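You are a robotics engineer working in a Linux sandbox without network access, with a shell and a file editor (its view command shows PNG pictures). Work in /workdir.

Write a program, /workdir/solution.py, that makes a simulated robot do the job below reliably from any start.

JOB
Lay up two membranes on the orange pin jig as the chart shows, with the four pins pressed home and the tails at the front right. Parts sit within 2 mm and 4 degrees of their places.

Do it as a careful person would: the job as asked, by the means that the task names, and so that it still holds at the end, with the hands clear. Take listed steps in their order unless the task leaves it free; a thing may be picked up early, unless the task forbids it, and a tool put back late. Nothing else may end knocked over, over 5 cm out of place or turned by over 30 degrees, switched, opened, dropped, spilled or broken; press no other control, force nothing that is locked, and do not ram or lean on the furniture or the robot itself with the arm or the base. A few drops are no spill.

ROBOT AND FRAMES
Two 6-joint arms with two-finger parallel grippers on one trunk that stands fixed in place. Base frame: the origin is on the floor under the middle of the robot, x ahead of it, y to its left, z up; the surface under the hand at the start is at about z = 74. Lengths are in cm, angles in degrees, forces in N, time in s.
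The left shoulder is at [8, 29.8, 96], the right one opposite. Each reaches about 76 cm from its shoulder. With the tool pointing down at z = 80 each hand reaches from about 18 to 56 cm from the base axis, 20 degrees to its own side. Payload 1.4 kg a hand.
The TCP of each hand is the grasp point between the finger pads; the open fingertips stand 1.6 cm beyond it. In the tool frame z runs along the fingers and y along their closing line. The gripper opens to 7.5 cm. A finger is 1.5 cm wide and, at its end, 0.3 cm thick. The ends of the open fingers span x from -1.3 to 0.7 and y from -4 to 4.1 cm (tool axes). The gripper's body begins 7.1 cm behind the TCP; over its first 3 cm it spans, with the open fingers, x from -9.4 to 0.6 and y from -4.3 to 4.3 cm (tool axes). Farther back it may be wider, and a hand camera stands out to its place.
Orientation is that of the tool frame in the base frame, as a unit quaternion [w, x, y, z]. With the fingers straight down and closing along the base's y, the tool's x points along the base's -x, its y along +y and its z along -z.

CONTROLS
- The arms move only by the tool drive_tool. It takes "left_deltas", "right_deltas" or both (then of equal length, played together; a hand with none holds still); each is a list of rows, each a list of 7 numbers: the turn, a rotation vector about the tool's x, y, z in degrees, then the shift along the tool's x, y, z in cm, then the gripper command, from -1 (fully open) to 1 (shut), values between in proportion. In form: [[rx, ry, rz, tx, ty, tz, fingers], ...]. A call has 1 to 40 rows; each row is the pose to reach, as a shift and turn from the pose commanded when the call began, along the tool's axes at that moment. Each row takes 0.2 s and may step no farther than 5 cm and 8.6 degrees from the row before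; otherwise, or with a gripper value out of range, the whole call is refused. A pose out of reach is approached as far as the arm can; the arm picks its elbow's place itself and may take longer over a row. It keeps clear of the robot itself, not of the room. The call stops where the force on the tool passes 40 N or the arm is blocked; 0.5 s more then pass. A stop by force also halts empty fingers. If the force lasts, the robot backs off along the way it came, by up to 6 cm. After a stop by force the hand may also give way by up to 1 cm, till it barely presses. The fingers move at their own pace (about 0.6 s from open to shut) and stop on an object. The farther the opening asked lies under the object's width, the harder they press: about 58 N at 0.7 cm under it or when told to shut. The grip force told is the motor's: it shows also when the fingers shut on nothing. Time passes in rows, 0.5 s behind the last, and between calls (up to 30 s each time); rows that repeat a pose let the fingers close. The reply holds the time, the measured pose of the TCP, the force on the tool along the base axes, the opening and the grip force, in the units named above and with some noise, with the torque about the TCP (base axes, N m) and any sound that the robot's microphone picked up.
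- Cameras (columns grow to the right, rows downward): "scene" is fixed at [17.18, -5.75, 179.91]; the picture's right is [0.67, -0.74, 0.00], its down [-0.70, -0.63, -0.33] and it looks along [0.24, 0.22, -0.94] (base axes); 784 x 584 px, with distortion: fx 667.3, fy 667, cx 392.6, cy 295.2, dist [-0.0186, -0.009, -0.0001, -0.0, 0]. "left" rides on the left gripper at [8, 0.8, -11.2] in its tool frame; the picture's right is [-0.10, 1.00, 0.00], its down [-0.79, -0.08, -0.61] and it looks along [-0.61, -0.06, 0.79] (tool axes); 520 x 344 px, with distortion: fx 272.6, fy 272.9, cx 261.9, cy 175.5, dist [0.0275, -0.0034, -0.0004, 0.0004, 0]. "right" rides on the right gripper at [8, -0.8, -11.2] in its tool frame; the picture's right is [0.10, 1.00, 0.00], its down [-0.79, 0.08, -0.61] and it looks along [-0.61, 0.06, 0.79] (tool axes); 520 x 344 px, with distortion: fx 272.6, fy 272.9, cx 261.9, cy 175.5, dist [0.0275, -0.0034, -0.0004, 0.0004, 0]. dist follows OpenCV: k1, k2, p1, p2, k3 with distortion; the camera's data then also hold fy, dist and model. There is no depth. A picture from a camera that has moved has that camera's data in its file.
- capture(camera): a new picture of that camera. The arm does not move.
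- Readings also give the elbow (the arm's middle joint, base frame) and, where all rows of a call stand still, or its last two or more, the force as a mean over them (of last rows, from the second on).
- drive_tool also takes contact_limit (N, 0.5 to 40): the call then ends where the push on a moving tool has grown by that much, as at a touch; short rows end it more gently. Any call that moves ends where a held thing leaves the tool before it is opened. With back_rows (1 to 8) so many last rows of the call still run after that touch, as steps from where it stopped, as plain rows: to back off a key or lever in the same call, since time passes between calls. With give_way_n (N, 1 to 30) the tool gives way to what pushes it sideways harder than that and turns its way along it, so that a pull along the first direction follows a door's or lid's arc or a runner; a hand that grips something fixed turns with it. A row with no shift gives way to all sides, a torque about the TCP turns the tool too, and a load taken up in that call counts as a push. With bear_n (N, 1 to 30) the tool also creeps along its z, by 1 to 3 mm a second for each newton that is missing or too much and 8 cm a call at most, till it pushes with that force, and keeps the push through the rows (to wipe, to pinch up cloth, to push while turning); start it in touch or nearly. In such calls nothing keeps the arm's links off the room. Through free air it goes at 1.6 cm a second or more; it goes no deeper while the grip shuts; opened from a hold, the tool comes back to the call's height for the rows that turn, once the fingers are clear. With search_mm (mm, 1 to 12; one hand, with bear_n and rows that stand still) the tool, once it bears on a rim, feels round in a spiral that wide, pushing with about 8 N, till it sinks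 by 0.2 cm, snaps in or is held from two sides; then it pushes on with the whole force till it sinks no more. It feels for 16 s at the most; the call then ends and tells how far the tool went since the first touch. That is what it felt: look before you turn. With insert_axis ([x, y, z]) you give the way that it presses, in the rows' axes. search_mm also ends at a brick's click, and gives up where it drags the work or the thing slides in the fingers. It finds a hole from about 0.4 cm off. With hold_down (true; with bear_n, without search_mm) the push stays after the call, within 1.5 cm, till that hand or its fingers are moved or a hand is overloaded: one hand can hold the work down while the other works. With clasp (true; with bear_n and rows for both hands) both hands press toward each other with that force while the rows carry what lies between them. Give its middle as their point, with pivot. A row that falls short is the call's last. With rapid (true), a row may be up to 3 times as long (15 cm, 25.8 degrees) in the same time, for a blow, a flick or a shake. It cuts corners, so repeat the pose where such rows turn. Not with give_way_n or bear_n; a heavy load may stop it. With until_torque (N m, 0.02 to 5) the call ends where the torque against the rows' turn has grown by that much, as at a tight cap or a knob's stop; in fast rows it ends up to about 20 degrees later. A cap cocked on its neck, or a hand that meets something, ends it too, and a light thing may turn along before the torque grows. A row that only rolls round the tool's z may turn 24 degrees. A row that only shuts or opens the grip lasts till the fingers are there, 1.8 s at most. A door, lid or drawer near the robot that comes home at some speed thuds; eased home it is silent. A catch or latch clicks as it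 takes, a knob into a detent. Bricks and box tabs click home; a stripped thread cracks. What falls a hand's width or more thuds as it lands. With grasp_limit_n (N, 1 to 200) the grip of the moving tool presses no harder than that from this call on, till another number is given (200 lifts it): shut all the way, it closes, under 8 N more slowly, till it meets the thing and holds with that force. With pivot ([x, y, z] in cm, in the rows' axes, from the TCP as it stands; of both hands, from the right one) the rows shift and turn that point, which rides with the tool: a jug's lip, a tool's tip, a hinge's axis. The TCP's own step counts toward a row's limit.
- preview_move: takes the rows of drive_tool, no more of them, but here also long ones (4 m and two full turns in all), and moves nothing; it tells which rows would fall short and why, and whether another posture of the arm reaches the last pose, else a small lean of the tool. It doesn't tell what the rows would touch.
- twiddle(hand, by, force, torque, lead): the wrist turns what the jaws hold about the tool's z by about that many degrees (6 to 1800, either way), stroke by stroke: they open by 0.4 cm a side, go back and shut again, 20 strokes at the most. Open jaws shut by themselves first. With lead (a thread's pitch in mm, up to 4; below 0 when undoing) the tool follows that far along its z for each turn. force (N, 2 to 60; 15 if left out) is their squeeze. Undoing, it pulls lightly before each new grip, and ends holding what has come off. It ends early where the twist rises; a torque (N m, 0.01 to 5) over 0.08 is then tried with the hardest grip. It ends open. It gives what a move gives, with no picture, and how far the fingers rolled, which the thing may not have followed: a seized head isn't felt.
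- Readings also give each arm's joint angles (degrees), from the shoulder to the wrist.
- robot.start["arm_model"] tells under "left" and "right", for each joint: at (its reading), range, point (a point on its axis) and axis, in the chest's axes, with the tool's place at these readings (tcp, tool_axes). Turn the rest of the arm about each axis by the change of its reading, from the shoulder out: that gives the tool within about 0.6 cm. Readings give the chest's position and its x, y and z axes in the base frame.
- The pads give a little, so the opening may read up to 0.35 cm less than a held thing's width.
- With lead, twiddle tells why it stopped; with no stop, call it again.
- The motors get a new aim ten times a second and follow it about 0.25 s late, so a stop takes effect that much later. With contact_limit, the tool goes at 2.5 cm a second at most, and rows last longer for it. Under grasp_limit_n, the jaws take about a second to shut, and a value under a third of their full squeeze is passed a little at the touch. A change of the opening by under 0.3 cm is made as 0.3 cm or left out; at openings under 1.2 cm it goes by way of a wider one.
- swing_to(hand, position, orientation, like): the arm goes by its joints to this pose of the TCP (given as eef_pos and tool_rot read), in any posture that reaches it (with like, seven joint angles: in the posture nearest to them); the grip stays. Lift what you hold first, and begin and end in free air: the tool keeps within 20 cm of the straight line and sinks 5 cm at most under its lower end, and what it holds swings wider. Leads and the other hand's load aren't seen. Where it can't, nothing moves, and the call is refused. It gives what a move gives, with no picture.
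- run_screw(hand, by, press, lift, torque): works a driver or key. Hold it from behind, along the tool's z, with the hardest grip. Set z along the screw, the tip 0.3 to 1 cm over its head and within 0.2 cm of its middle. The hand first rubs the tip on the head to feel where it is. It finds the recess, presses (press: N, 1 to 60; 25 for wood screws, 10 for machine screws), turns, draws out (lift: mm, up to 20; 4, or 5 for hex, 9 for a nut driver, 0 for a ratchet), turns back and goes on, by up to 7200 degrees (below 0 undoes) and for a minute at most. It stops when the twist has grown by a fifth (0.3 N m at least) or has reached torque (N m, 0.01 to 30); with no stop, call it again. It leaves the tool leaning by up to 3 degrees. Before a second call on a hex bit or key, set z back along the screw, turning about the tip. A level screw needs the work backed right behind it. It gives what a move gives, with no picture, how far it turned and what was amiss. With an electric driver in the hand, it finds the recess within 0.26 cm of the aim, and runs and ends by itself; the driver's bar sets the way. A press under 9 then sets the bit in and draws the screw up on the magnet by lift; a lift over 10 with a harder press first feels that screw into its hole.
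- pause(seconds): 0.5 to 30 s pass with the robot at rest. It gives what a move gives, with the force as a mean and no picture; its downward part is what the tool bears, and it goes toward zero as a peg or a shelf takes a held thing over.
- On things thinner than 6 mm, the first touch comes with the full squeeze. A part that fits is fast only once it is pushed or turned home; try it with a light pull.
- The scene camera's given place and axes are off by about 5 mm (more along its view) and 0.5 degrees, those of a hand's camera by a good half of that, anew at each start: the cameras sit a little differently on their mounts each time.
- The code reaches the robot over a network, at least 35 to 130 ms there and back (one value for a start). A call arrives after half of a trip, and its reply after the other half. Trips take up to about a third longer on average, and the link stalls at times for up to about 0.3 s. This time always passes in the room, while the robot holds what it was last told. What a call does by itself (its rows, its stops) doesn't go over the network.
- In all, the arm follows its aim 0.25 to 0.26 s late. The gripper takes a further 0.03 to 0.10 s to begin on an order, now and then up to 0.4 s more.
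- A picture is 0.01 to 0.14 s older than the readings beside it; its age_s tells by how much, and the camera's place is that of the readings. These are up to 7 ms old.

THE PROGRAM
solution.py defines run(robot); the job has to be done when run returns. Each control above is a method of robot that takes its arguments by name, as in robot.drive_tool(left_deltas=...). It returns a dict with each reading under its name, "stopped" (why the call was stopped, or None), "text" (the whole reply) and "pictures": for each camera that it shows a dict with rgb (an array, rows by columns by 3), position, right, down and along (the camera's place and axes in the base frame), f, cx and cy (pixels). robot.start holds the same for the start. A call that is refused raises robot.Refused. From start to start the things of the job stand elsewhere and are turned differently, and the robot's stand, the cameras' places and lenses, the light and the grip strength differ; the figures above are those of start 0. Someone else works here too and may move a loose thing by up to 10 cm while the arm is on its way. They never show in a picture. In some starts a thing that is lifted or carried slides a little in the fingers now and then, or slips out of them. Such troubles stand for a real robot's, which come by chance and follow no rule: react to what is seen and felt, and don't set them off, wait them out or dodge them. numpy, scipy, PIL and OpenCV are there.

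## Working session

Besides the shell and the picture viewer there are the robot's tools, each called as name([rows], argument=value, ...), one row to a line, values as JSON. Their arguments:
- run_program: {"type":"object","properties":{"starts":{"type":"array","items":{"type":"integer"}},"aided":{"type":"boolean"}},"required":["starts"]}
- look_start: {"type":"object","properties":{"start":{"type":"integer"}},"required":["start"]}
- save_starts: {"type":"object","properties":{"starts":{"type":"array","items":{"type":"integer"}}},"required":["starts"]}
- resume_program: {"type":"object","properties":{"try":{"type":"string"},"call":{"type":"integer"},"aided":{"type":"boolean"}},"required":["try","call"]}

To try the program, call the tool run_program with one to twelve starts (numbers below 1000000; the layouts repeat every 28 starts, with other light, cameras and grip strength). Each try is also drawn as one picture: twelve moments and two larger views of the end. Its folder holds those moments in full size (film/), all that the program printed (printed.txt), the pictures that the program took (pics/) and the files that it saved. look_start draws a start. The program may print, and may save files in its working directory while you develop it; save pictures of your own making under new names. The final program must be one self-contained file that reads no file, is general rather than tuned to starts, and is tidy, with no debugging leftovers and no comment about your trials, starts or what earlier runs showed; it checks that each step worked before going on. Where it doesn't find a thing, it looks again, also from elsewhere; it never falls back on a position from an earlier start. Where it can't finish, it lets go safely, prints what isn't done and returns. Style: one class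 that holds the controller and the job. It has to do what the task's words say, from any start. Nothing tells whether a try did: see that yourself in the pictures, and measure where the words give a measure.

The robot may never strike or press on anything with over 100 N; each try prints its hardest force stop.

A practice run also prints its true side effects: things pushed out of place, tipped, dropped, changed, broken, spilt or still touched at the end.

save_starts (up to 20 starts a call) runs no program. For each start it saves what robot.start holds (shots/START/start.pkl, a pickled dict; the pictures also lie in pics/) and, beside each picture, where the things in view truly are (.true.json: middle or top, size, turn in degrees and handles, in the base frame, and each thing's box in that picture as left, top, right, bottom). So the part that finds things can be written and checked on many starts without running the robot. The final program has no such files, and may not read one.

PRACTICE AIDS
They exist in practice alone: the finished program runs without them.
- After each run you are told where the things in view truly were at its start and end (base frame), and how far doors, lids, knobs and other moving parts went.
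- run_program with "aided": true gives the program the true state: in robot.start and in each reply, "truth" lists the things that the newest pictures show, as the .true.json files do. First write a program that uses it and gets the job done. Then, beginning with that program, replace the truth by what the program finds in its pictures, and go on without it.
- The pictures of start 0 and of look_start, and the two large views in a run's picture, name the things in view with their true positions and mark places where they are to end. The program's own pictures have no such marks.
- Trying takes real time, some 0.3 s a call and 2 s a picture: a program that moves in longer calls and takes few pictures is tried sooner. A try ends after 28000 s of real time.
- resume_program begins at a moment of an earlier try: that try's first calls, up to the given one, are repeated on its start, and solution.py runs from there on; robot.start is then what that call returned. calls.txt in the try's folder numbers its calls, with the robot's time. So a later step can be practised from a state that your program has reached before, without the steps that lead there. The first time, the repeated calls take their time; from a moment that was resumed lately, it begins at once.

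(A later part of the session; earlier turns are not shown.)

```bash
cd /workdir; sed -n 1,420p p3_job.py
```

```text
# ---------------------------------------------------------------- the job

TRAVEL_Z, CARRY_Z = 81.9, 78.7          # the lowest point of an empty and of a loaded hand between places
BODY_X, BODY_Z = 16.7, 86.0             # the hands keep ahead of the trunk, or above it
FILM_SQUEEZE, FULL_SQUEEZE, PIN_PUSH, DRAG_PUSH = 10, 200, 28, 18
FILM_GAP, PIN_GAP = 7.0, 2.6            # openings of the fingers round a film and a pin
NUDGE = 4.3                             # how far the jig or a rest is pulled to bring it within reach
BUSHES = [shift(*half) @ shift(*hole) for half in HALVES[::-1] for hole in HOLES]
TRIES = 12
LEANS = sorted((abs(roll) / 3 + 2 * abs(pitch), roll, pitch)        # of a film over its pins: cost, roll, pitch
               for roll in (0, 5, -5, 10, -10, 15, -15) for pitch in (0, 3, -3))


class MembraneJob:
    """Drives both arms by what their cameras see, sets the pins and lays up the films."""

    def __init__(self, robot):
        self.robot, self.state = robot, robot.start
        chest = np.array(robot.start["chest position"], float)
        self.hands = [SimpleNamespace(name=name, side=side, arm=arm_geometry(robot.start["arm_model"][name], chest),
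                                      error=np.eye(4), gauged=False, parked=False, width=OPEN, load=None, mounts=[])
                      for name, side in (("left", 1), ("right", -1))]
        for hand in self.hands:
            hand.mount = inv(make_view(robot.start["pictures"][hand.name]).pose) @ self.reading(hand)
            self.see(hand, robot.start)
        self.parts = []
        self.front, self.wall = 30.0, 42.0      # between these x there is table, with nothing tall on it
        self.sockets = []               # where pins may stand: the kind of part, and the pin's foot in its frame
        self.pins = []                  # the bushes whose pins are home
        self.stacks = [[], []]          # the poses of the films on each half, in the jig's frame

    # ------------------------------------------------------------ moving

    def reading(self, hand):
        w, x, y, z = self.state[hand.name + "_tool_rot"]
        return pose(Rotation.from_quat([x, y, z, w]).as_matrix(), self.state[hand.name + "_eef_pos"])

    def opening(self, hand):
        return self.state[hand.name + "_width"]

    def tool(self, hand):
        """Where the tool is: its reading, less the error that the camera has shown."""
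        read = self.reading(hand)
        return pose(hand.error[:3, :3] @ read[:3, :3], read[:3, 3] + hand.error[:3, 3])

    @staticmethod
    def aim(hand, goal):
        """The reading at which the tool is at `goal`."""
        return pose(hand.error[:3, :3].T @ goal[:3, :3], goal[:3, 3] - hand.error[:3, 3])

    def slack(self, hand, goal, width):
        """Positive where the arm can take this pose, clear of the trunk; in degrees, roughly."""
        aim = self.aim(hand, goal)
        points = apply(aim, hand_points(width))
        gap = np.maximum(points[:, 0] - BODY_X, np.minimum(points[:, 2] - BODY_Z, points[:, 0] - 11)).min()
        return min(joints_for(hand.arm, aim)[1], 10 * gap)

    def overhang(self, points):
        """How far each point lies beyond the free space in front of the chart."""
        return points[:, 0] - self.wall - 0.35 * (points[:, 2] - TABLE_Z)

    def strain(self, hand, goals, width):
        """The cost of working at these poses: none with room to spare, endless beyond the arm's limits."""
        slack = min(self.slack(hand, goal, width) for goal in goals)
        points = apply(goals[0], hand_points(width))
        clear = (self.overhang(points) < 0) | (points[:, 2] < TABLE_Z + 5)
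        aside = self.known("jig") and abs(goals[0][1, 3] - self.known("jig")[0].frame[1, 3]) > 24
        return max(0, 13 - slack) ** 2 / 25 if slack > 1 and (aside or clear.all()) else np.inf

    def within_reach(self, hand, goal, spare=1):
        """The pose itself, or else the nearest one at its height that the arm can take."""
        out = goal[:2, 3] - hand.arm.base[:2]
        for step in sorted(np.arange(-30, 12, 0.75), key=abs):
            moved = shift(*(step * out / norm(out))) @ goal
            if self.slack(hand, moved, hand.width) > spare:
                return moved
        return goal

    def drive(self, hand, goal=None, width=None, step=3.5, wait=0, **options):
        """Move in a straight line; then `wait` rows stand still."""
        hand.width = hand.width if width is None else width
        hand.parked = False
        start = self.reading(hand)
        path = poses_between(hand.arm, start, start if goal is None else self.aim(hand, goal), step)
        rows = [[*rotation_vector(move).tolist(), *move[:3, 3].tolist(), 1 - 2 * hand.width / OPEN]
                for move in inv(start) @ path[:22]]
        self.state = self.robot.drive_tool(**{hand.name + "_deltas": rows + rows[-1:] * wait}, **options)
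        if hand.load and not self.holds(hand, hand.load.kind):
            self.note("slipped", hand.load.kind, self.opening(hand), self.tool(hand)[:3, 3])
            self.unload(hand)
        elif len(path) > len(rows) and not self.state["stopped"] and "out of reach" not in self.state["text"]:
            self.drive(hand, goal, step=step, wait=wait, **options)

    def press(self, hand, force, goal=None, **options):
        """Bear straight down with this force, standing still or on the way to `goal`."""
        downward = self.tool(hand)[:3, :3].T @ (0, 0, -1)
        self.drive(hand, goal, step=0.5, bear_n=force, insert_axis=downward.tolist(), **options)

    def holds(self, hand, kind):
        """Whether a part of this kind is between the shut fingers."""
        return -0.5 < self.opening(hand) - GRIP_WIDTHS[kind] < 0.7

    def unload(self, hand):
        """Note that the load has left the hand, and where."""
        load, hand.load = hand.load, None
        last = self.tool(hand) @ load.frame
        if load.kind in LAYERS:
            self.add(load.kind, flattened(last, PLATE_Z), loose=True)
        elif load.kind == "pin":
            places = [("block", shift(x, 0, -PIN_DEPTH)) for x in SOCKETS]
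            places += [("jig", bush @ shift(z=-0.3)) for index, bush in enumerate(BUSHES) if index not in self.pins]
            self.sockets += [(kind, foot) for kind, foot in places for part in self.known(kind)
                             if distance(part.frame @ foot, last) < 1.5]

    def travel(self, hand, goal, width=None):
        """Go to a pose, above everything that lies on the table and in front of the chart."""
        for other in self.hands:
            if other is not hand and not other.parked and goal[1, 3] * hand.side < 40:
                self.park(other)
        start, load = self.tool(hand), hand.load
        outline, floor = hand_points(OPEN), TRAVEL_Z
        if load:
            outline = np.vstack([hand_points(hand.width), apply(load.frame, footprint(load.kind))])
            floor, width = CARRY_Z, None

        def clearing(poses, back):
            points = np.vstack([apply(tool, outline) for tool in poses])
            return shift(-back * max(0.0, self.overhang(points).max() + 1), 0, max(0.0, floor - points[:, 2].min()))

        way = [clearing([end], False) @ end for end in (start, goal)]
        if distance(start, goal) > 12 or norm(rotation_vector(inv(start) @ goal)) > 25:
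            ends = [self.within_reach(hand, clearing([end], True) @ end) for end in way]
            way[1:1] = clearing(poses_between(hand.arm, *ends, 4), True) @ ends
        for count, point in enumerate(way + [goal]):
            point = self.within_reach(hand, point)
            move = inv(self.tool(hand)) @ point
            if hand.load is load and (norm(move[:3, 3]) > 0.8 or norm(rotation_vector(move)) > 3):
                self.drive(hand, point, width if count else None)
        if width is not None and abs(self.opening(hand) - width) > 0.3:
            self.drive(hand, width=width, wait=1)

    def rise(self, hand, height):
        self.drive(hand, shift(z=height) @ self.tool(hand), step=1.0)

    def let_go(self, hand, width):
        if hand.load:
            self.unload(hand)
        self.drive(hand, width=width, wait=2)
        self.rise(hand, 3)

    def put_down(self, hand):
        """Set the load down at its resting place; False if it left the hand before."""
        if hand.load:
            self.rise(hand, 1)
        if hand.load:
            self.travel(hand, shift(z=2.5) @ hand.load.origin)
        if hand.load:
            self.gauge(hand, self.see(hand))
            self.drive(hand, shift(z=0.1) @ hand.load.origin, step=0.5, wait=1)
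        if not hand.load:
            return False
        self.let_go(hand, min(OPEN, self.opening(hand) + 1.5))
        return True

    def park(self, hand):
        if not hand.parked:
            self.travel(hand, shift(25, 45 * hand.side, 98) @ DOWN)
            hand.parked = True

    # ------------------------------------------------------------ looking

    def see(self, hand, reply=None):
        """A picture of a hand's camera.  The first few with open fingers show how it sits on its mount."""
        view = make_view((reply or self.robot.capture(camera=hand.name))["pictures"][hand.name])
        view.tool = hand.mount
        if len(hand.mounts) < 5 and not hand.load and self.opening(hand) > FILM_GAP - 0.2:
            mount = find_fingers(view, self.opening(hand))
            if mount is not None:
                hand.mounts.append(mount[:3, 3])
                view.tool = hand.mount = pose(mount[:3, :3], np.median(hand.mounts, axis=0))
        view.pose = self.tool(hand) @ inv(view.tool)
        hide_fingers(view, view.tool, self.opening(hand))
        if hand.load and hand.load.kind in LAYERS:
            self.measure_load(hand.load, view)
        return view

    def measure_load(self, load, view):
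        """See whether the held film has slid in the fingers, and hide it in the picture."""
        fits = []
        for tip, sink in ((0, 0), (0, -0.5), (5, 0), (-5, 0), (10, 0), (-10, 0), (17, 0), (-17, 0)):
            tipped = shift(z=1.1) @ turn(y=tip) @ shift(z=-1.1)
            fit = track(view, view.tool @ tipped @ load.frame @ shift(z=sink), MODELS[load.kind],
                        (2, 4, 1, 0.4, 0.15, 0.4), signed=False)
            if fit and fit.fit > 0.5:
                fit.score -= abs(tip) + 6 * abs(sink)
                fits.append(fit)
        fit = best_fit(fits)
        self.note("load", load.kind, *(("fit %.2f" % fit.fit, np.array(fit.share), (inv(view.tool @ load.frame) @ fit.frame)[:3, 3], rotation_vector(inv(view.tool @ load.frame) @ fit.frame)) if fit else ("not seen",)))
        if fit:
            load.frame = inv(view.tool) @ fit.frame
        hide(view, view.tool @ load.frame, MODELS[load.kind][:, :3])

    def add(self, kind, frame, loose=False):
        self.parts.append(SimpleNamespace(kind=kind, frame=frame, loose=loose, rest=None, moved=0.0))
        return self.parts[-1]

    def forget(self, part):
        self.parts = [other for other in self.parts if other is not part]

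    def known(self, *kinds):
        return [part for part in self.parts if part.kind in kinds]

    def lacking(self, kind):
        """How many parts of this kind the job still needs and has not found."""
        if kind in LAYERS:
            held = sum(hand.load.kind == kind for hand in self.hands if hand.load)
            return sum(len(stack) <= LAYERS.index(kind) for stack in self.stacks) - len(self.known(kind)) - held
        return 1 - len(self.known(kind))

    def survey(self, view, middle, radius, spread=0):
        """Note the parts in a picture that have not been found yet."""
        for part in self.known("jig", "block", *LAYERS):
            hide(view, inv(view.pose) @ part.frame, footprint(part.kind, 1))
        for kind in ("jig", "white", "green", "clear", "block"):
            height = REST_Z if kind in LAYERS else PLATE_Z
            while self.lacking(kind) > 0:
                fit = find(view, kind, level(*middle, height, 0), radius, np.arange(-180, 180, 4.0),
                           self.model_of(kind), spread)
                self.note("survey", kind, fit and (round(fit.fit, 2), round(fit.shown, 2), (view.pose @ fit.frame)[:3, 3], yaw_of(view.pose @ fit.frame)))
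                if not fit or (min(fit.fit, fit.shown) < 0.8 if kind == "block" else fit.fit < 0.62 or fit.shown < 0.5):
                    break
                self.add(kind, flattened(view.pose @ fit.frame, height), kind in LAYERS and bool(self.known("rest")))
                hide(view, fit.frame, footprint(kind))

    def look_around(self, *kinds):
        """Look with the scene camera, then with the hands, till the parts of these kinds are found."""
        for hand in self.hands:
            self.park(hand)
        self.survey(make_view(self.robot.capture(camera="scene")["pictures"]["scene"]), (46, 10), (30, 60))
        for x, y, side in [(x, y, side) for y in (8, 38) for side in (1, -1) for x in (26, 38)]:
            if all(self.lacking(kind) <= 0 for kind in kinds):
                return
            hand = self.hands[side < 0]
            self.travel(hand, shift(x, side * y, 98) @ DOWN, OPEN)
            self.survey(self.see(hand), (x + 10, side * y), (22, 28), 4)
        lost = [kind for kind in kinds if self.lacking(kind) > 0]
        if lost:
            raise RuntimeError("could not find: " + ", ".join(lost))

    def part(self, kind):
        if not self.known(kind):
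            self.look_around(kind)
        return self.known(kind)[0]

    def model_of(self, kind):
        """The edges of a part; on the jig, those of the laid films take the place of what they cover."""
        model = MODELS[kind]
        for (x, y), stack in zip(HALVES, self.stacks if kind == "jig" else ()):
            if stack:
                covered = (abs(model[:, 1] - y) < 3.0) & (model[:, 0] - x > -9.1) & (model[:, 5] != OUTLINE)
                top = min(len(stack), 2) - 1
                model = np.vstack([model[~covered], laid_edges(LAYERS[top], stack[top])])
        return model

    def hide_twins(self, view, film):
        """Hide the other films of a film's kind, laid or not."""
        twins = [other.frame for other in self.known(film.kind) if other is not film]
        twins += [jig.frame @ frame for jig in self.known("jig") for stack in self.stacks
                  for frame in stack[LAYERS.index(film.kind):][:1]]
        for frame in twins:
            hide(view, inv(view.pose) @ frame, footprint(film.kind))

    def measure(self, hand, part, view=None):
        """Find a part with a hand's camera.  The tilt and height of the jig or block show the arm's error."""
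        view = view or self.see(hand)
        if part.kind == "pin":
            return self.measure_pin(hand, part, view)
        yaws = np.arange(-44, 45, 4.0)
        if part.kind in LAYERS or (part.kind == "jig" and not self.pins):
            yaws = np.r_[yaws, yaws + 180]
        if part.loose:
            self.hide_twins(view, part)
        fit = None
        for spread in (0, 5, 10) if part.loose else (0, 5):
            if not fit or fit.fit < 0.85:
                fit = best_fit([fit, find(view, part.kind, part.frame, (12, 12), yaws, self.model_of(part.kind), spread)])
        if not fit or fit.fit < 0.55 or fit.hit.sum() < 30:
            self.note("measure failed", hand.name, part.kind, fit and (fit.fit, fit.hit.sum()))
            return False
        seen, tcp = view.pose @ fit.frame, self.tool(hand)[:3, 3]
        found = flattened(seen, PLATE_Z)
        if part.kind in LAYERS:
            correction = np.eye(4)
        elif tilt_of(seen) > 4 + 25 * (fit.fit - 0.6):
            self.note("measure failed by tilt", hand.name, part.kind, fit.fit, tilt_of(seen))
            return False
        elif not hand.gauged and distance(found, part.frame) < 5 and abs(yaw_of(inv(found) @ part.frame)) < 9:
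            correction = part.frame @ inv(seen)
        else:
            correction = shift(*tcp) @ pose((found @ inv(seen))[:3, :3]) @ shift(*-tcp)
            correction[2, 3] += PLATE_Z - (correction @ seen)[2, 3]
        self.note("measure", hand.name, part.kind, "fit %.2f n %d" % (fit.fit, fit.hit.sum()), np.array(fit.share), "tilt %.1f" % tilt_of(seen), "d", apply(correction, tcp) - tcp, "moved", (inv(part.frame) @ correction @ seen)[:3, 3], "%.1f" % yaw_of(inv(part.frame) @ correction @ seen), "at", (correction @ seen)[:3, 3], "%.0f" % yaw_of(correction @ seen))
        hand.error = pose(correction[:3, :3] @ hand.error[:3, :3], hand.error[:3, 3] + apply(correction, tcp) - tcp)
        hand.gauged, part.frame = True, correction @ seen
        view.pose = self.tool(hand) @ inv(view.tool)
        if part.kind == "jig":
            self.wall = max(self.wall, part.frame[0, 3] + EXTENTS["jig"][2] + 2)
        return True

    def gauge(self, hand, view):
        """Learn the arm's error here from the jig or the block, where the picture shows enough of one."""
        for part in self.known("jig", "block"):
            points = apply(inv(view.pose) @ part.frame, MODELS[part.kind][:, :3])
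            if in_sight(view, project(view, points)).sum() > 80 and self.measure(hand, part, view):
                return

    def look_at(self, hand, part):
        """Measure a part from a good height and give the picture; forget the part if it is not there."""
        above = flattened(part.frame, part.frame[2, 3]) @ turn(z=bearing(hand.arm, part.frame)) @ shift(-2)
        for aside, height in ((0, 12), (35, 15), (-35, 15)):
            self.travel(hand, self.within_reach(hand, above @ grip_pose(0, height, aside, 10), 14), OPEN)
            view = self.see(hand)
            if self.measure(hand, part, view):
                return view
        self.forget(part)
        if part.kind == "jig":
            hand.error, hand.gauged = np.eye(4), False
        return None

    def approach(self, hand, part, grip, width):
        """Lower the empty hand to `grip` (a pose in the part's frame), or onto what the part lies on.

        Gives up where the part is not where the grip was planned for."""
        planned, gap = part.frame, np.inf
        self.travel(hand, shift(z=7) @ part.frame @ grip, width)
        for count, height in enumerate((2.2, 0, 0, 0, 0)):
            if not self.measure(hand, part):
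                self.look_at(hand, part)
                return False
            moved, goal = inv(planned) @ part.frame, part.frame @ grip
            if norm(moved[:2, 3]) > 2.5 or norm(rotation_vector(moved)) > 9 or self.slack(hand, goal, width) < -1:
                return False
            miss, last_gap = inv(goal) @ self.tool(hand), gap
            gap, aside = (self.tool(hand) - goal)[2, 3], distance(self.tool(hand), goal)
            blocked = count > 2 and gap > max(0.25, last_gap - 0.15)
            if (abs(gap) < 0.2 and aside < 0.2 and norm(rotation_vector(miss)) < 1.5) or blocked or count == 4:
                break
            self.drive(hand, shift(z=height) @ goal, step=1.5, wait=1)
        self.note("approached", count, "%.2f %.2f" % (gap, aside), rotation_vector(miss), blocked, self.state[hand.name + "_force"])
        return aside < 0.5

    # ------------------------------------------------------------ sliding things over the table

    def overlap(self, part, frame):
        """The area that a part at this pose, with a margin, shares with the other things that stand on the table."""
        corners = np.float32(apply(frame, footprint(part.kind, 0.7))[:, :2])
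        return sum(cv2.intersectConvexConvex(corners, np.float32(apply(other.frame, footprint(other.kind))[:, :2]))[0]
                   for other in self.known("jig", "block", "rest") if other is not part)

    def has_room(self, part, goal):
        """Whether a part can slide to a pose without running into anything or off the table."""
        before, after = (apply(frame, footprint(part.kind))[:, 0].max() for frame in (part.frame, goal))
        return goal[0, 3] > self.front + 4 and after < max(self.wall - 0.5, before) and all(
            self.overlap(part, part.frame + share * (goal - part.frame)) < self.overlap(part, part.frame) + 0.1
            for share in (0.25, 0.5, 0.75, 1))

    def stroke(self, part, spots, way, force=None):
        """Lower the shut fingertips to one of these spots of a part and move them along `way`.

        With a `force` they bear down meanwhile.  False if no hand can reach so far."""
        choices = []
        for hand, spot, heading, pitch in itertools.product(self.hands, spots, (0, 90, 180, 270), (0, 15, 30)):
            grip = spot @ grip_pose(0, 0, heading, pitch)
            strain = max(self.strain(hand, [shift(*move, height) @ part.frame @ grip for height in (0, 3)], 0)
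                         for move in ((0, 0), way))
            aside = abs(wrap(heading - bearing(hand.arm, part.frame @ spot)))
            choices.append((strain + pitch / 15 + aside / 60 + hand.parked, hand, grip))
        cost, hand, grip = min(choices, key=lambda choice: choice[0])
        if cost > 6:
            return False
        self.note("stroke", part.kind, hand.name, grip[:3, 3], way, "%.1f" % cost)
        if self.approach(hand, part, grip, 0):
            start = part.frame
            if force:
                self.press(hand, force, wait=5)
                self.press(hand, force, shift(*way) @ self.tool(hand))
            else:
                self.drive(hand, shift(*way) @ part.frame @ grip, step=0.6)
            self.note("  force", self.state[hand.name + "_force"])
            self.drive(hand, shift(*(-0.5 * way / norm(way)), 4) @ self.tool(hand), step=1.0)
            self.measure(hand, part)
            move = flattened(part.frame, 0) @ inv(flattened(start, 0))
            self.note("pull", (part.frame - start)[:3, 3], "%.1f" % yaw_of(move))
            (part.rest or part).moved += distance(part.frame, start)
            for other in self.parts if part.rest else ():
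                if other is part.rest or (other.rest is part.rest and other is not part):
                    other.frame = move @ other.frame
        return True

    def push_jig(self, goal):
        """Push the jig by its edges to a pose, each time with the stroke that brings it nearest."""
        def cost(frame):
            gap = distance(frame, goal)
            return max(0, abs(yaw_of(inv(frame) @ goal)) - 3) + gap + 0.2 * gap ** 2

        # Each edge spot has its x toward the jig.
        spots = [turn(z=angle) @ shift(-depth, share * (width - 2.3)) for share in (-1, 0, 1)
                 for angle, depth, width in ((0, 13, 8.8), (90, 8.8, 13), (180, 13, 8.8), (270, 8.8, 13))]
        fingers = SimpleNamespace(kind="pin")
        for _ in range(3 * TRIES):
            jig, strokes = self.part("jig"), []
            before = cost(jig.frame)
            self.note("haul", (goal - jig.frame)[:2, 3], "%.0f" % yaw_of(inv(jig.frame) @ goal))
            for index, spot in enumerate(spots):
                start = jig.frame @ spot @ shift(-1.9)
                for angle, length in itertools.product((-25, 0, 25), (1, 2, 3, 5, 7, 10)):
                    way = length * (start @ turn(z=angle))[:2, 0]
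                    frame = pushed_jig(jig.frame, spot, way)
```

```bash
cd /workdir; sed -n 420,830p p3_job.py
```

```text
                    frame = pushed_jig(jig.frame, spot, way)
                    if (cost(frame) < before - 1.5 and start[0, 3] < self.wall and not self.overlap(fingers, start)
                            and self.has_room(jig, frame)):
                        strokes.append((cost(frame), index, way + 1.2 * start[:2, 0]))
            used = next((index for _, index, way in sorted(strokes, key=lambda stroke: stroke[0])
                         if self.stroke(jig, [spots[index] @ shift(-1.9, 0, -0.7)], way)), None)
            if used is None:
                return
            if abs(cost(jig.frame) - before) < 0.4:
                del spots[used]

    def move_block(self, part, place, goal):
        """Lift the block from `place` on a part (the jig or itself) and set it down at `goal`."""
        grips = [grip_pose(0, -0.7, heading, pitch) for pitch in (0, 15, -15) for heading in (0, 180)]
        hand, grip = min(itertools.product(self.hands, grips), key=lambda choice: choice[0].parked + sum(
            self.strain(choice[0], [frame @ choice[1]], OPEN) for frame in (part.frame @ place, goal)))
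        if not self.approach(hand, part, place @ grip, OPEN):
            return False
        self.parts = [other for other in self.parts if other.kind != "block"]
        hand.load = SimpleNamespace(kind="block", frame=inv(grip), origin=goal @ grip)
        self.drive(hand, width=0, wait=3, grasp_limit_n=FULL_SQUEEZE)
        return self.put_down(hand)

    def turn_jig(self):
        """Turn the jig round till its tails' end lies to the right.  The block, which is in the way, rides on it."""
        jig_home, block_home = self.part("jig").frame, self.part("block").frame
        seat = self.part("jig").frame @ shift(HALVES[0][0], HOLES[0][1], PLATE_Z - TABLE_Z)
        seat = min(seat, seat @ turn(z=180), key=lambda frame: abs(yaw_of(inv(frame) @ block_home)))
        if not any(self.move_block(self.part("block"), np.eye(4), seat) for _ in range(3)):
            return
        seat = inv(self.part("jig").frame) @ seat
        room = min(self.wall - JIG_RADIUS - 1.5, self.front + JIG_RADIUS - 3)
        for x in (room, jig_home[0, 3]):
            self.push_jig(level(x, *jig_home[1:3, 3], JIG_YAW))
        seat = min(seat, seat @ turn(z=180), key=lambda frame: abs(yaw_of(inv(self.part("jig").frame @ frame) @ block_home)))
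        if any(self.move_block(self.part("jig"), seat, block_home) for _ in range(2)):
            self.add("block", block_home)

    def ease(self, plan):
        """Slide a film that is hard to bring, or else the jig, a little toward the nearer arm; False if neither helps."""
        film, jig = plan.film, self.part("jig")
        shoulder = min((shift(*hand.arm.base) for hand in self.hands), key=lambda base: distance(base, film.frame))
        spots = [shift(x) for x in (0, -6, 6)]
        if film.rest:
            spots = [shift(0, (inv(film.frame) @ film.rest.frame)[1, 3] + y, -1.3) for y in (-4.5, 4.5)]
        for part, limit in ((film.rest or film, 5), (jig, 10)):
            length = NUDGE - part.moved * (part is not film)
            if plan.cost < limit or length < 1.5 or (part is not jig and distance(film.frame, shoulder) < 50):
                continue
            goals = [shift(*(length * turn(z=angle)[:2, 0])) @ part.frame for angle in range(0, 360, 15)]
            goal = min((goal for goal in goals if self.has_room(part, goal)), default=part.frame,
                       key=lambda goal: distance(goal, shoulder))
            if distance(goal, shoulder) > distance(part.frame, shoulder) - length / 3:
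                continue
            self.note("ease", part.kind, (goal - part.frame)[:2, 3], plan.cost)
            if part is jig:
                self.push_jig(goal)
                jig.moved = NUDGE
                return True
            if self.stroke(film, spots, (goal - part.frame)[:2, 3] * (1 + 0.7 / length), DRAG_PUSH):
                return True
        return False

    # ------------------------------------------------------------ pins

    def hide_parts(self, view):
        """Hide everything known that stands on the table, with the pins on it."""
        for part in self.known("jig", "block", "rest", *LAYERS):
            top, frame = footprint(part.kind, 0.5), inv(view.pose) @ part.frame
            hide(view, frame, np.vstack([top, top - (0, 0, part.frame[2, 3] - TABLE_Z)]))
            if part.kind in ("jig", "block"):
                hide(view, frame, np.vstack([top, top * (0.75, 0.6, 0) + (0, 0, 2.2)]))

    def measure_pin(self, hand, pin, view):
        self.gauge(hand, view)
        self.hide_parts(view)
        foot, score = find_pin(view, pin.frame[:2, 3], (3, 3), 0.05)
        self.note("measure pin", foot, score)
        if score > 0.45:
            pin.frame = shift(*foot)
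        return score > 0.45

    def look_for_pins(self):
        """Search the table for a pin that is not in the block."""
        centre = self.part("jig").frame[:2, 3]
        for x, y in [(x, centre[1] + y) for y in (0, -16, 16, -32, 32) for x in (centre[0] - 18, centre[0] - 6)]:
            hand = self.hands[int(y < 0)]
            self.travel(hand, self.within_reach(hand, shift(x, y, TABLE_Z) @ grip_pose(0, 14, 0), 10), PIN_GAP)
            view = self.see(hand)
            self.gauge(hand, view)
            self.hide_parts(view)
            foot, score = find_pin(view, ((self.front + self.wall) / 2, y), ((self.wall - self.front) / 2, 18), 0.2)
            self.note("stray", foot, score)
            if score > 0.5 and self.look_at(hand, self.add("pin", shift(*foot))):
                self.sockets.append(("pin", np.eye(4)))
                return True
        return False

    def pin_heading(self, hand, place, pitch, in_row=False):
        """The cost of the best way to face an upright pin at `place`, and its heading there."""
        choices = []
        for aside in range(-105, 106, 15):
            heading = bearing(hand.arm, place) + aside
            goals = [place @ grip_pose(0, height, heading, pitch) for height in (0.5, 3.5)]
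            lengthwise = in_row * abs(np.cos(np.radians(heading)))
            choices.append((abs(aside) / 90 + lengthwise + self.strain(hand, goals, PIN_GAP), heading))
        return min(choices)

    def plan_pin(self, bush):
        """The easiest way to bring one of the pins to a bush."""
        plans = []
        for hand, pitch in itertools.product(self.hands, (0, 10, 20, 28, 35)):
            cost = self.pin_heading(hand, self.part("jig").frame @ bush, pitch)[0] + abs(pitch - 10) / 10
            for index, (kind, foot) in enumerate(self.sockets if np.isfinite(cost) else ()):
                top = foot @ shift(z=PIN_DEPTH)
                extra, heading = self.pin_heading(hand, self.part(kind).frame @ top, pitch, kind == "block")
                plans.append(SimpleNamespace(cost=cost + extra - 0.5 * (not hand.parked), hand=hand, pitch=pitch,
                                             socket=index, grip=top @ grip_pose(0, 0.5, heading, pitch)))
        return min((plan for plan in plans if np.isfinite(plan.cost)), key=lambda plan: plan.cost, default=None)

    def take_pin(self, plan):
        hand, (kind, foot) = plan.hand, self.sockets[plan.socket]
        part = self.part(kind)
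        if not self.approach(hand, part, plan.grip, PIN_GAP):
            return
        self.drive(hand, width=0, wait=3, grasp_limit_n=FULL_SQUEEZE)
        del self.sockets[plan.socket]
        if kind == "pin":
            self.forget(part)
        if not self.holds(hand, "pin"):
            self.note("empty", self.opening(hand))
            self.let_go(hand, PIN_GAP)
            return
        if kind != "pin":
            self.measure(hand, part)
        foot = inv(self.tool(hand)) @ part.frame @ foot
        self.note("pin", foot[:3, 3], foot[:3, 2], self.opening(hand))
        upward = turn(y=np.degrees(np.arctan2(foot[0, 2], foot[2, 2])))
        hand.load = SimpleNamespace(kind="pin", frame=shift(foot[0, 3], 0, foot[2, 3]) @ upward, origin=self.tool(hand))
        self.rise(hand, 2.5)

    def press_pin(self, hand, bush, pitch):
        """Feel the held pin into a bush and press it till it snaps home."""
        jig, pin = self.part("jig"), hand.load
        heading = self.pin_heading(hand, jig.frame @ bush, pitch)[1]
        spots = np.array(list(itertools.product(np.linspace(-0.5, 0.5, 21), repeat=2)))
        chances = 1 / (1 + (spots ** 2).sum(1) / 0.15 ** 2) ** 2

        def over(spot, height):
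            return jig.frame @ bush @ level(*spot, height, heading) @ inv(pin.frame)

        def look():
            if hand.load and self.measure(hand, jig):
                return (inv(jig.frame @ bush) @ self.tool(hand) @ pin.frame)[:3, 3]
            return None

        self.travel(hand, over((0, 0), CARRY_Z - PLATE_Z))
        foot = look()
        if foot is None or norm(foot[:2]) > 3:
            return False
        for attempt in range(TRIES):
            spot = spots[chances.argmax()]
            for height in (1.3, 0.5, 0.3, 0.25, 0.2, 0.2)[attempt > 0:]:
                if foot is None or foot[2] < -0.15 or (0.08 < foot[2] < 0.5 and norm(foot[:2] - spot) < 0.1):
                    break
                self.drive(hand, over(spot, height), step=1.5, wait=1)
                foot = look()
            self.note("over bush", spot, foot)
            for _ in range(2):
                if foot is not None and foot[2] > -0.15:
                    self.drive(hand, over(spot, -0.35), step=0.3, wait=1)
                    foot = look()
                    self.note("pecked", foot, self.state[hand.name + "_force"])
            if foot is None:
                return False
            if foot[2] < -0.15 or attempt % 4 == 3:
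                self.press(hand, PIN_PUSH, wait=9, search_mm=4)
                snapped = "snap" in self.state["text"]
                foot = look()
                self.note("pressed", snapped, foot)
                if foot is None or snapped or foot[2] < 0.15 - PIN_DEPTH:
                    return snapped or foot is not None
            chances *= 1 - 0.9 * np.exp(-((spots - foot[:2]) ** 2).sum(1) / 0.13 ** 2)
            self.rise(hand, 1.2 - foot[2])
            foot = look()
        return False

    def set_pin(self, index):
        """Bring a pin to this bush and press it home."""
        plan = None
        for _ in range(TRIES):
            if plan and plan.hand.load:
                self.look_at(plan.hand, self.part("jig"))
            else:
                self.sockets = [(kind, foot) for kind, foot in self.sockets if kind != "pin" or self.known("pin")]
                if not self.sockets and not (self.known("rest") and self.look_for_pins()):
                    self.sockets = [("block", shift(x, 0, -PIN_DEPTH)) for x in SOCKETS]
                plan = self.plan_pin(BUSHES[index])
                if plan is None:
                    break
                self.note("pin plan", index, 0, plan.hand.name, plan.pitch, plan.socket, round(plan.cost, 1))
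                self.take_pin(plan)
            if plan.hand.load and self.press_pin(plan.hand, BUSHES[index], plan.pitch):
                self.pins.append(index)
                self.let_go(plan.hand, PIN_GAP)
                return
        raise RuntimeError("a pin could not be set")

    # ------------------------------------------------------------ films

    def half(self, index):
        return self.part("jig").frame @ shift(*HALVES[index])

    def waiting(self, kind):
        """The halves on which a film of this kind comes next."""
        return [index for index, stack in enumerate(self.stacks) if len(stack) == LAYERS.index(kind)]

    def plan_lean(self, hand, place, grip):
        """The cost of the best lean of a film, held by `grip`, over a place, and that lean as a pose."""
        best = (np.inf, np.eye(4))
        for cost, roll, pitch in LEANS:
            lean = shift(y=HOLES[0][1]) @ turn(roll, pitch) @ shift(y=-HOLES[0][1])
            if cost < best[0] and abs((lean @ grip)[2, 1]) < 0.27:
                cost += self.strain(hand, [place @ shift(z=height) @ lean @ grip for height in (1, 3)], FILM_GAP)
                best = min(best, (cost, lean), key=lambda entry: entry[0])
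        return best

    def plan_film(self, hand, film, index):
        """The easiest grip with which a hand can take a film to a half of the jig."""
        best = SimpleNamespace(cost=np.inf, film=film, index=index)
        if max(distance(frame, shift(*hand.arm.base)) for frame in (film.frame, self.half(index))) > 70:
            return best
        grips = sorted((abs(x) / 3 + abs(pitch) / 10 + abs(roll) / (0.3 if film.loose else 2), x, heading, pitch, roll)
                       for x in (0, -2.5, 2.5, -5, 5) for heading in (0, 180)
                       for pitch in (0, 10, 20, 28, -10, -20) for roll in (0, 5, -5, 10, -10))
        for cost, x, heading, pitch, roll in grips:
            if cost >= best.cost:
                break
            grip = grip_pose(x, -0.5 if film.loose else abs(roll) / 60 - 0.85, heading, pitch, roll)
            cost += self.strain(hand, [shift(z=height) @ film.frame @ grip for height in (0, 2)], FILM_GAP)
            if cost < best.cost:
                cost += self.plan_lean(hand, self.half(index), grip)[0]
            if cost < best.cost:
                best = SimpleNamespace(cost=cost, film=film, index=index, hand=hand, grip=grip)
                best.text = (x, heading, pitch, roll)  # dev
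        return best

    def plan_layer(self, kind):
        """A plan for each film of this kind that is still to be laid, the easiest first."""
        choices = [[min((self.plan_film(hand, film, index) for hand in self.hands), key=lambda plan: plan.cost)
                    for film, index in zip(self.known(kind), order)]
                   for order in itertools.permutations(self.waiting(kind))]
        plans = min(choices, key=lambda plans: sum(
            min(plan.cost, 100) + distance(shift(*self.hands[int(plan.film.frame[1, 3] < self.half(0)[1, 3])].arm.base),
                                           self.half(plan.index)) * (not np.isfinite(plan.cost)) for plan in plans))
        return sorted(plans, key=lambda plan: (not plan.film.loose, plan.cost))

    def take_film(self, plan):
        hand, film = plan.hand, plan.film
        if not self.approach(hand, film, plan.grip, FILM_GAP):
            return
        self.drive(hand, width=0, wait=3, grasp_limit_n=FILM_SQUEEZE)
        if not self.holds(hand, film.kind):
            self.note("empty grip", self.opening(hand))
            self.let_go(hand, FILM_GAP)
            film.loose, film.rest = True, None
            return
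        self.forget(film)
        frame = inv(self.tool(hand)) @ film.frame
        frame = shift(y=-(frame @ shift(inv(frame)[0, 3]))[1, 3]) @ frame
        hand.load = SimpleNamespace(kind=film.kind, frame=frame, origin=self.tool(hand))
        self.see(hand)
        self.rise(hand, 2)

    def thread_film(self, hand, index):
        """Line the held film up over a half and lower its holes onto the pins."""
        jig, film = self.part("jig"), hand.load

        def over(height):
            lean = self.plan_lean(hand, self.half(index), inv(film.frame))[1]
            return self.half(index) @ shift(z=height) @ lean @ inv(film.frame)

        def look():
            if hand.load and self.measure(hand, jig):
                self.note("holes", (apply(inv(self.half(index)) @ self.tool(hand) @ film.frame, np.c_[HOLES, (0, 0)]) - np.c_[HOLES, (0, 0)]).ravel())
                return holes_off(inv(self.half(index)) @ self.tool(hand) @ film.frame)
            return None

        self.travel(hand, over(CARRY_Z - PLATE_Z + 1))
        for attempt in range(TRIES):
            off = look()
            if off is None or off.aside > 4:
                return False
            if off.aside > 0.15 + 0.02 * attempt or off.lower > 3.1:
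                self.drive(hand, over(2.7), step=1.5, wait=1)
                continue
            tips = apply(over(0), [(x, y, 1.6) for x in (-0.7, 0.5) for y in (-3, 3)])
            low = max(0.6, PLATE_Z + 0.2 - tips[:, 2].min())
            for _ in range(2):
                self.drive(hand, over(low), step=0.5, wait=1)
                off = look()
                if off is None:
                    return False
                if off.aside > 0.35 or off.upper < low + 0.3:
                    break
            if off.aside < 0.35 and off.upper < 1.85:
                return True
            self.rise(hand, 2.3)
        return False

    def laid_pose(self, view, kind, index):
        """The pose on the jig of a film that the picture shows flat on the pins of a half; or None."""
        place, fits = inv(view.pose) @ self.half(index) @ shift(z=0.08 * (LAYERS.index(kind) + 1)), []
        for left, right in ((0, 0), (1.9, 0), (0, 1.9), (1.9, 1.9)):
            guess = place @ shift(z=(left + right) / 2) @ turn(y=3.6 * (left - right))
            fit = track(view, guess, MODELS[kind], (3, 3, 2, 0.5, 0.5, 0.5), signed=False)
            self.note("  laid?", left, right, fit and (round(fit.fit, 2), round(fit.score), np.array(fit.share), np.array(list(vars(holes_off(inv(place) @ fit.frame)).values())), kind_fits(view, fit.frame, kind), tab_is_missing(view, fit.frame)))
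            if fit and fit.fit > (0.6 if left or right else 0.5) and kind_fits(view, fit.frame, kind):
                fits += [] if kind == "clear" and tab_is_missing(view, fit.frame) else [fit]
        fit = best_fit(fits)
        off = fit and holes_off(inv(place) @ fit.frame)
        self.note("laid", kind, "fit %.2f" % (fit.fit if fit else 0), off and np.array(list(vars(off).values())), "[]" * (not fit))
        if not fit or off.aside > 0.5 or off.upper > 0.9:
            return None
        return flattened(inv(self.part("jig").frame) @ view.pose @ fit.frame, 0.08 * (LAYERS.index(kind) + 1))

    def check_film(self, hand, film):
        """Look at a film that has left the hand.  It joins a stack if it lies flat on the pins."""
        for index in self.waiting(film.kind):
            for _ in range(2 if distance(film.frame, self.half(index)) < 4 else 0):
                view = self.look_at(hand, self.part("jig"))
                frame = view and self.laid_pose(view, film.kind, index)
                if frame is not None:
                    self.stacks[index].append(frame)
                    self.forget(film)
                    return True
                hand = self.hands[hand is self.hands[0]]
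        self.look_at(hand, film)
        return False

    def lay_film(self, kind):
        """Bring one film of this kind onto a half that waits for it."""
        for _ in range(TRIES):
            if self.lacking(kind) > 0:
                self.look_around(kind)
            plan = self.plan_layer(kind)[0]
            for _ in range(4):
                if self.ease(plan) and self.lacking(kind) <= 0:
                    plan = self.plan_layer(kind)[0]
            if not np.isfinite(plan.cost):
                break
            self.note("film plan", kind, plan.hand.name, plan.index, plan.text, plan.film.loose, round(plan.cost, 1))
            hand = plan.hand
            self.take_film(plan)
            for _ in range(3):
                if hand.load and self.thread_film(hand, plan.index):
                    self.let_go(hand, 6.6)
                elif hand.load:
                    self.look_at(hand, self.part("jig"))
            self.put_down(hand)
            if any(film.loose and self.check_film(hand, film) for film in self.known(kind)):
                return
        raise RuntimeError(f"a {kind} film could not be laid")

    # ------------------------------------------------------------ the whole job

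    def prepare(self):
        """Find everything, and let each hand learn its error from the jig."""
        self.look_around("jig", "block", *LAYERS)
        for green in self.known("green"):
            films = [min(self.known(kind), key=lambda film: distance(film.frame, green.frame)) for kind in LAYERS]
            rest = self.add("rest", level(*np.mean([film.frame[:3, 3] for film in films], 0), yaw_of(green.frame)))
            for film in films:
                film.rest = rest
        for hand in self.hands[::-1]:
            for _ in range(3):
                if self.look_at(hand, self.part("jig")):
                    break
        self.wall = max(self.wall, apply(self.part("jig").frame, footprint("jig"))[:, 0].max() + 2)
        self.front = min(apply(part.frame, footprint(part.kind))[:, 0].min() for part in self.known("block", "rest"))
        self.sockets = [("block", shift(x, 0, -PIN_DEPTH)) for x in SOCKETS]

    def jig_is_turned(self):
        return abs(wrap(yaw_of(self.part("jig").frame) - JIG_YAW)) > 45

    def run(self):
        try:
            self.prepare()
            for index in range(len(BUSHES)):
                self.set_pin(index)
            if self.jig_is_turned():
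                self.turn_jig()
            for kind in LAYERS:
                while self.waiting(kind):
                    self.lay_film(kind)
        except (RuntimeError, self.robot.Refused) as trouble:
            print("Not finished:", trouble)
        for hand in self.hands:
            self.put_down(hand)
            self.park(hand)


def run(robot):
    MembraneJob(robot).run()
```

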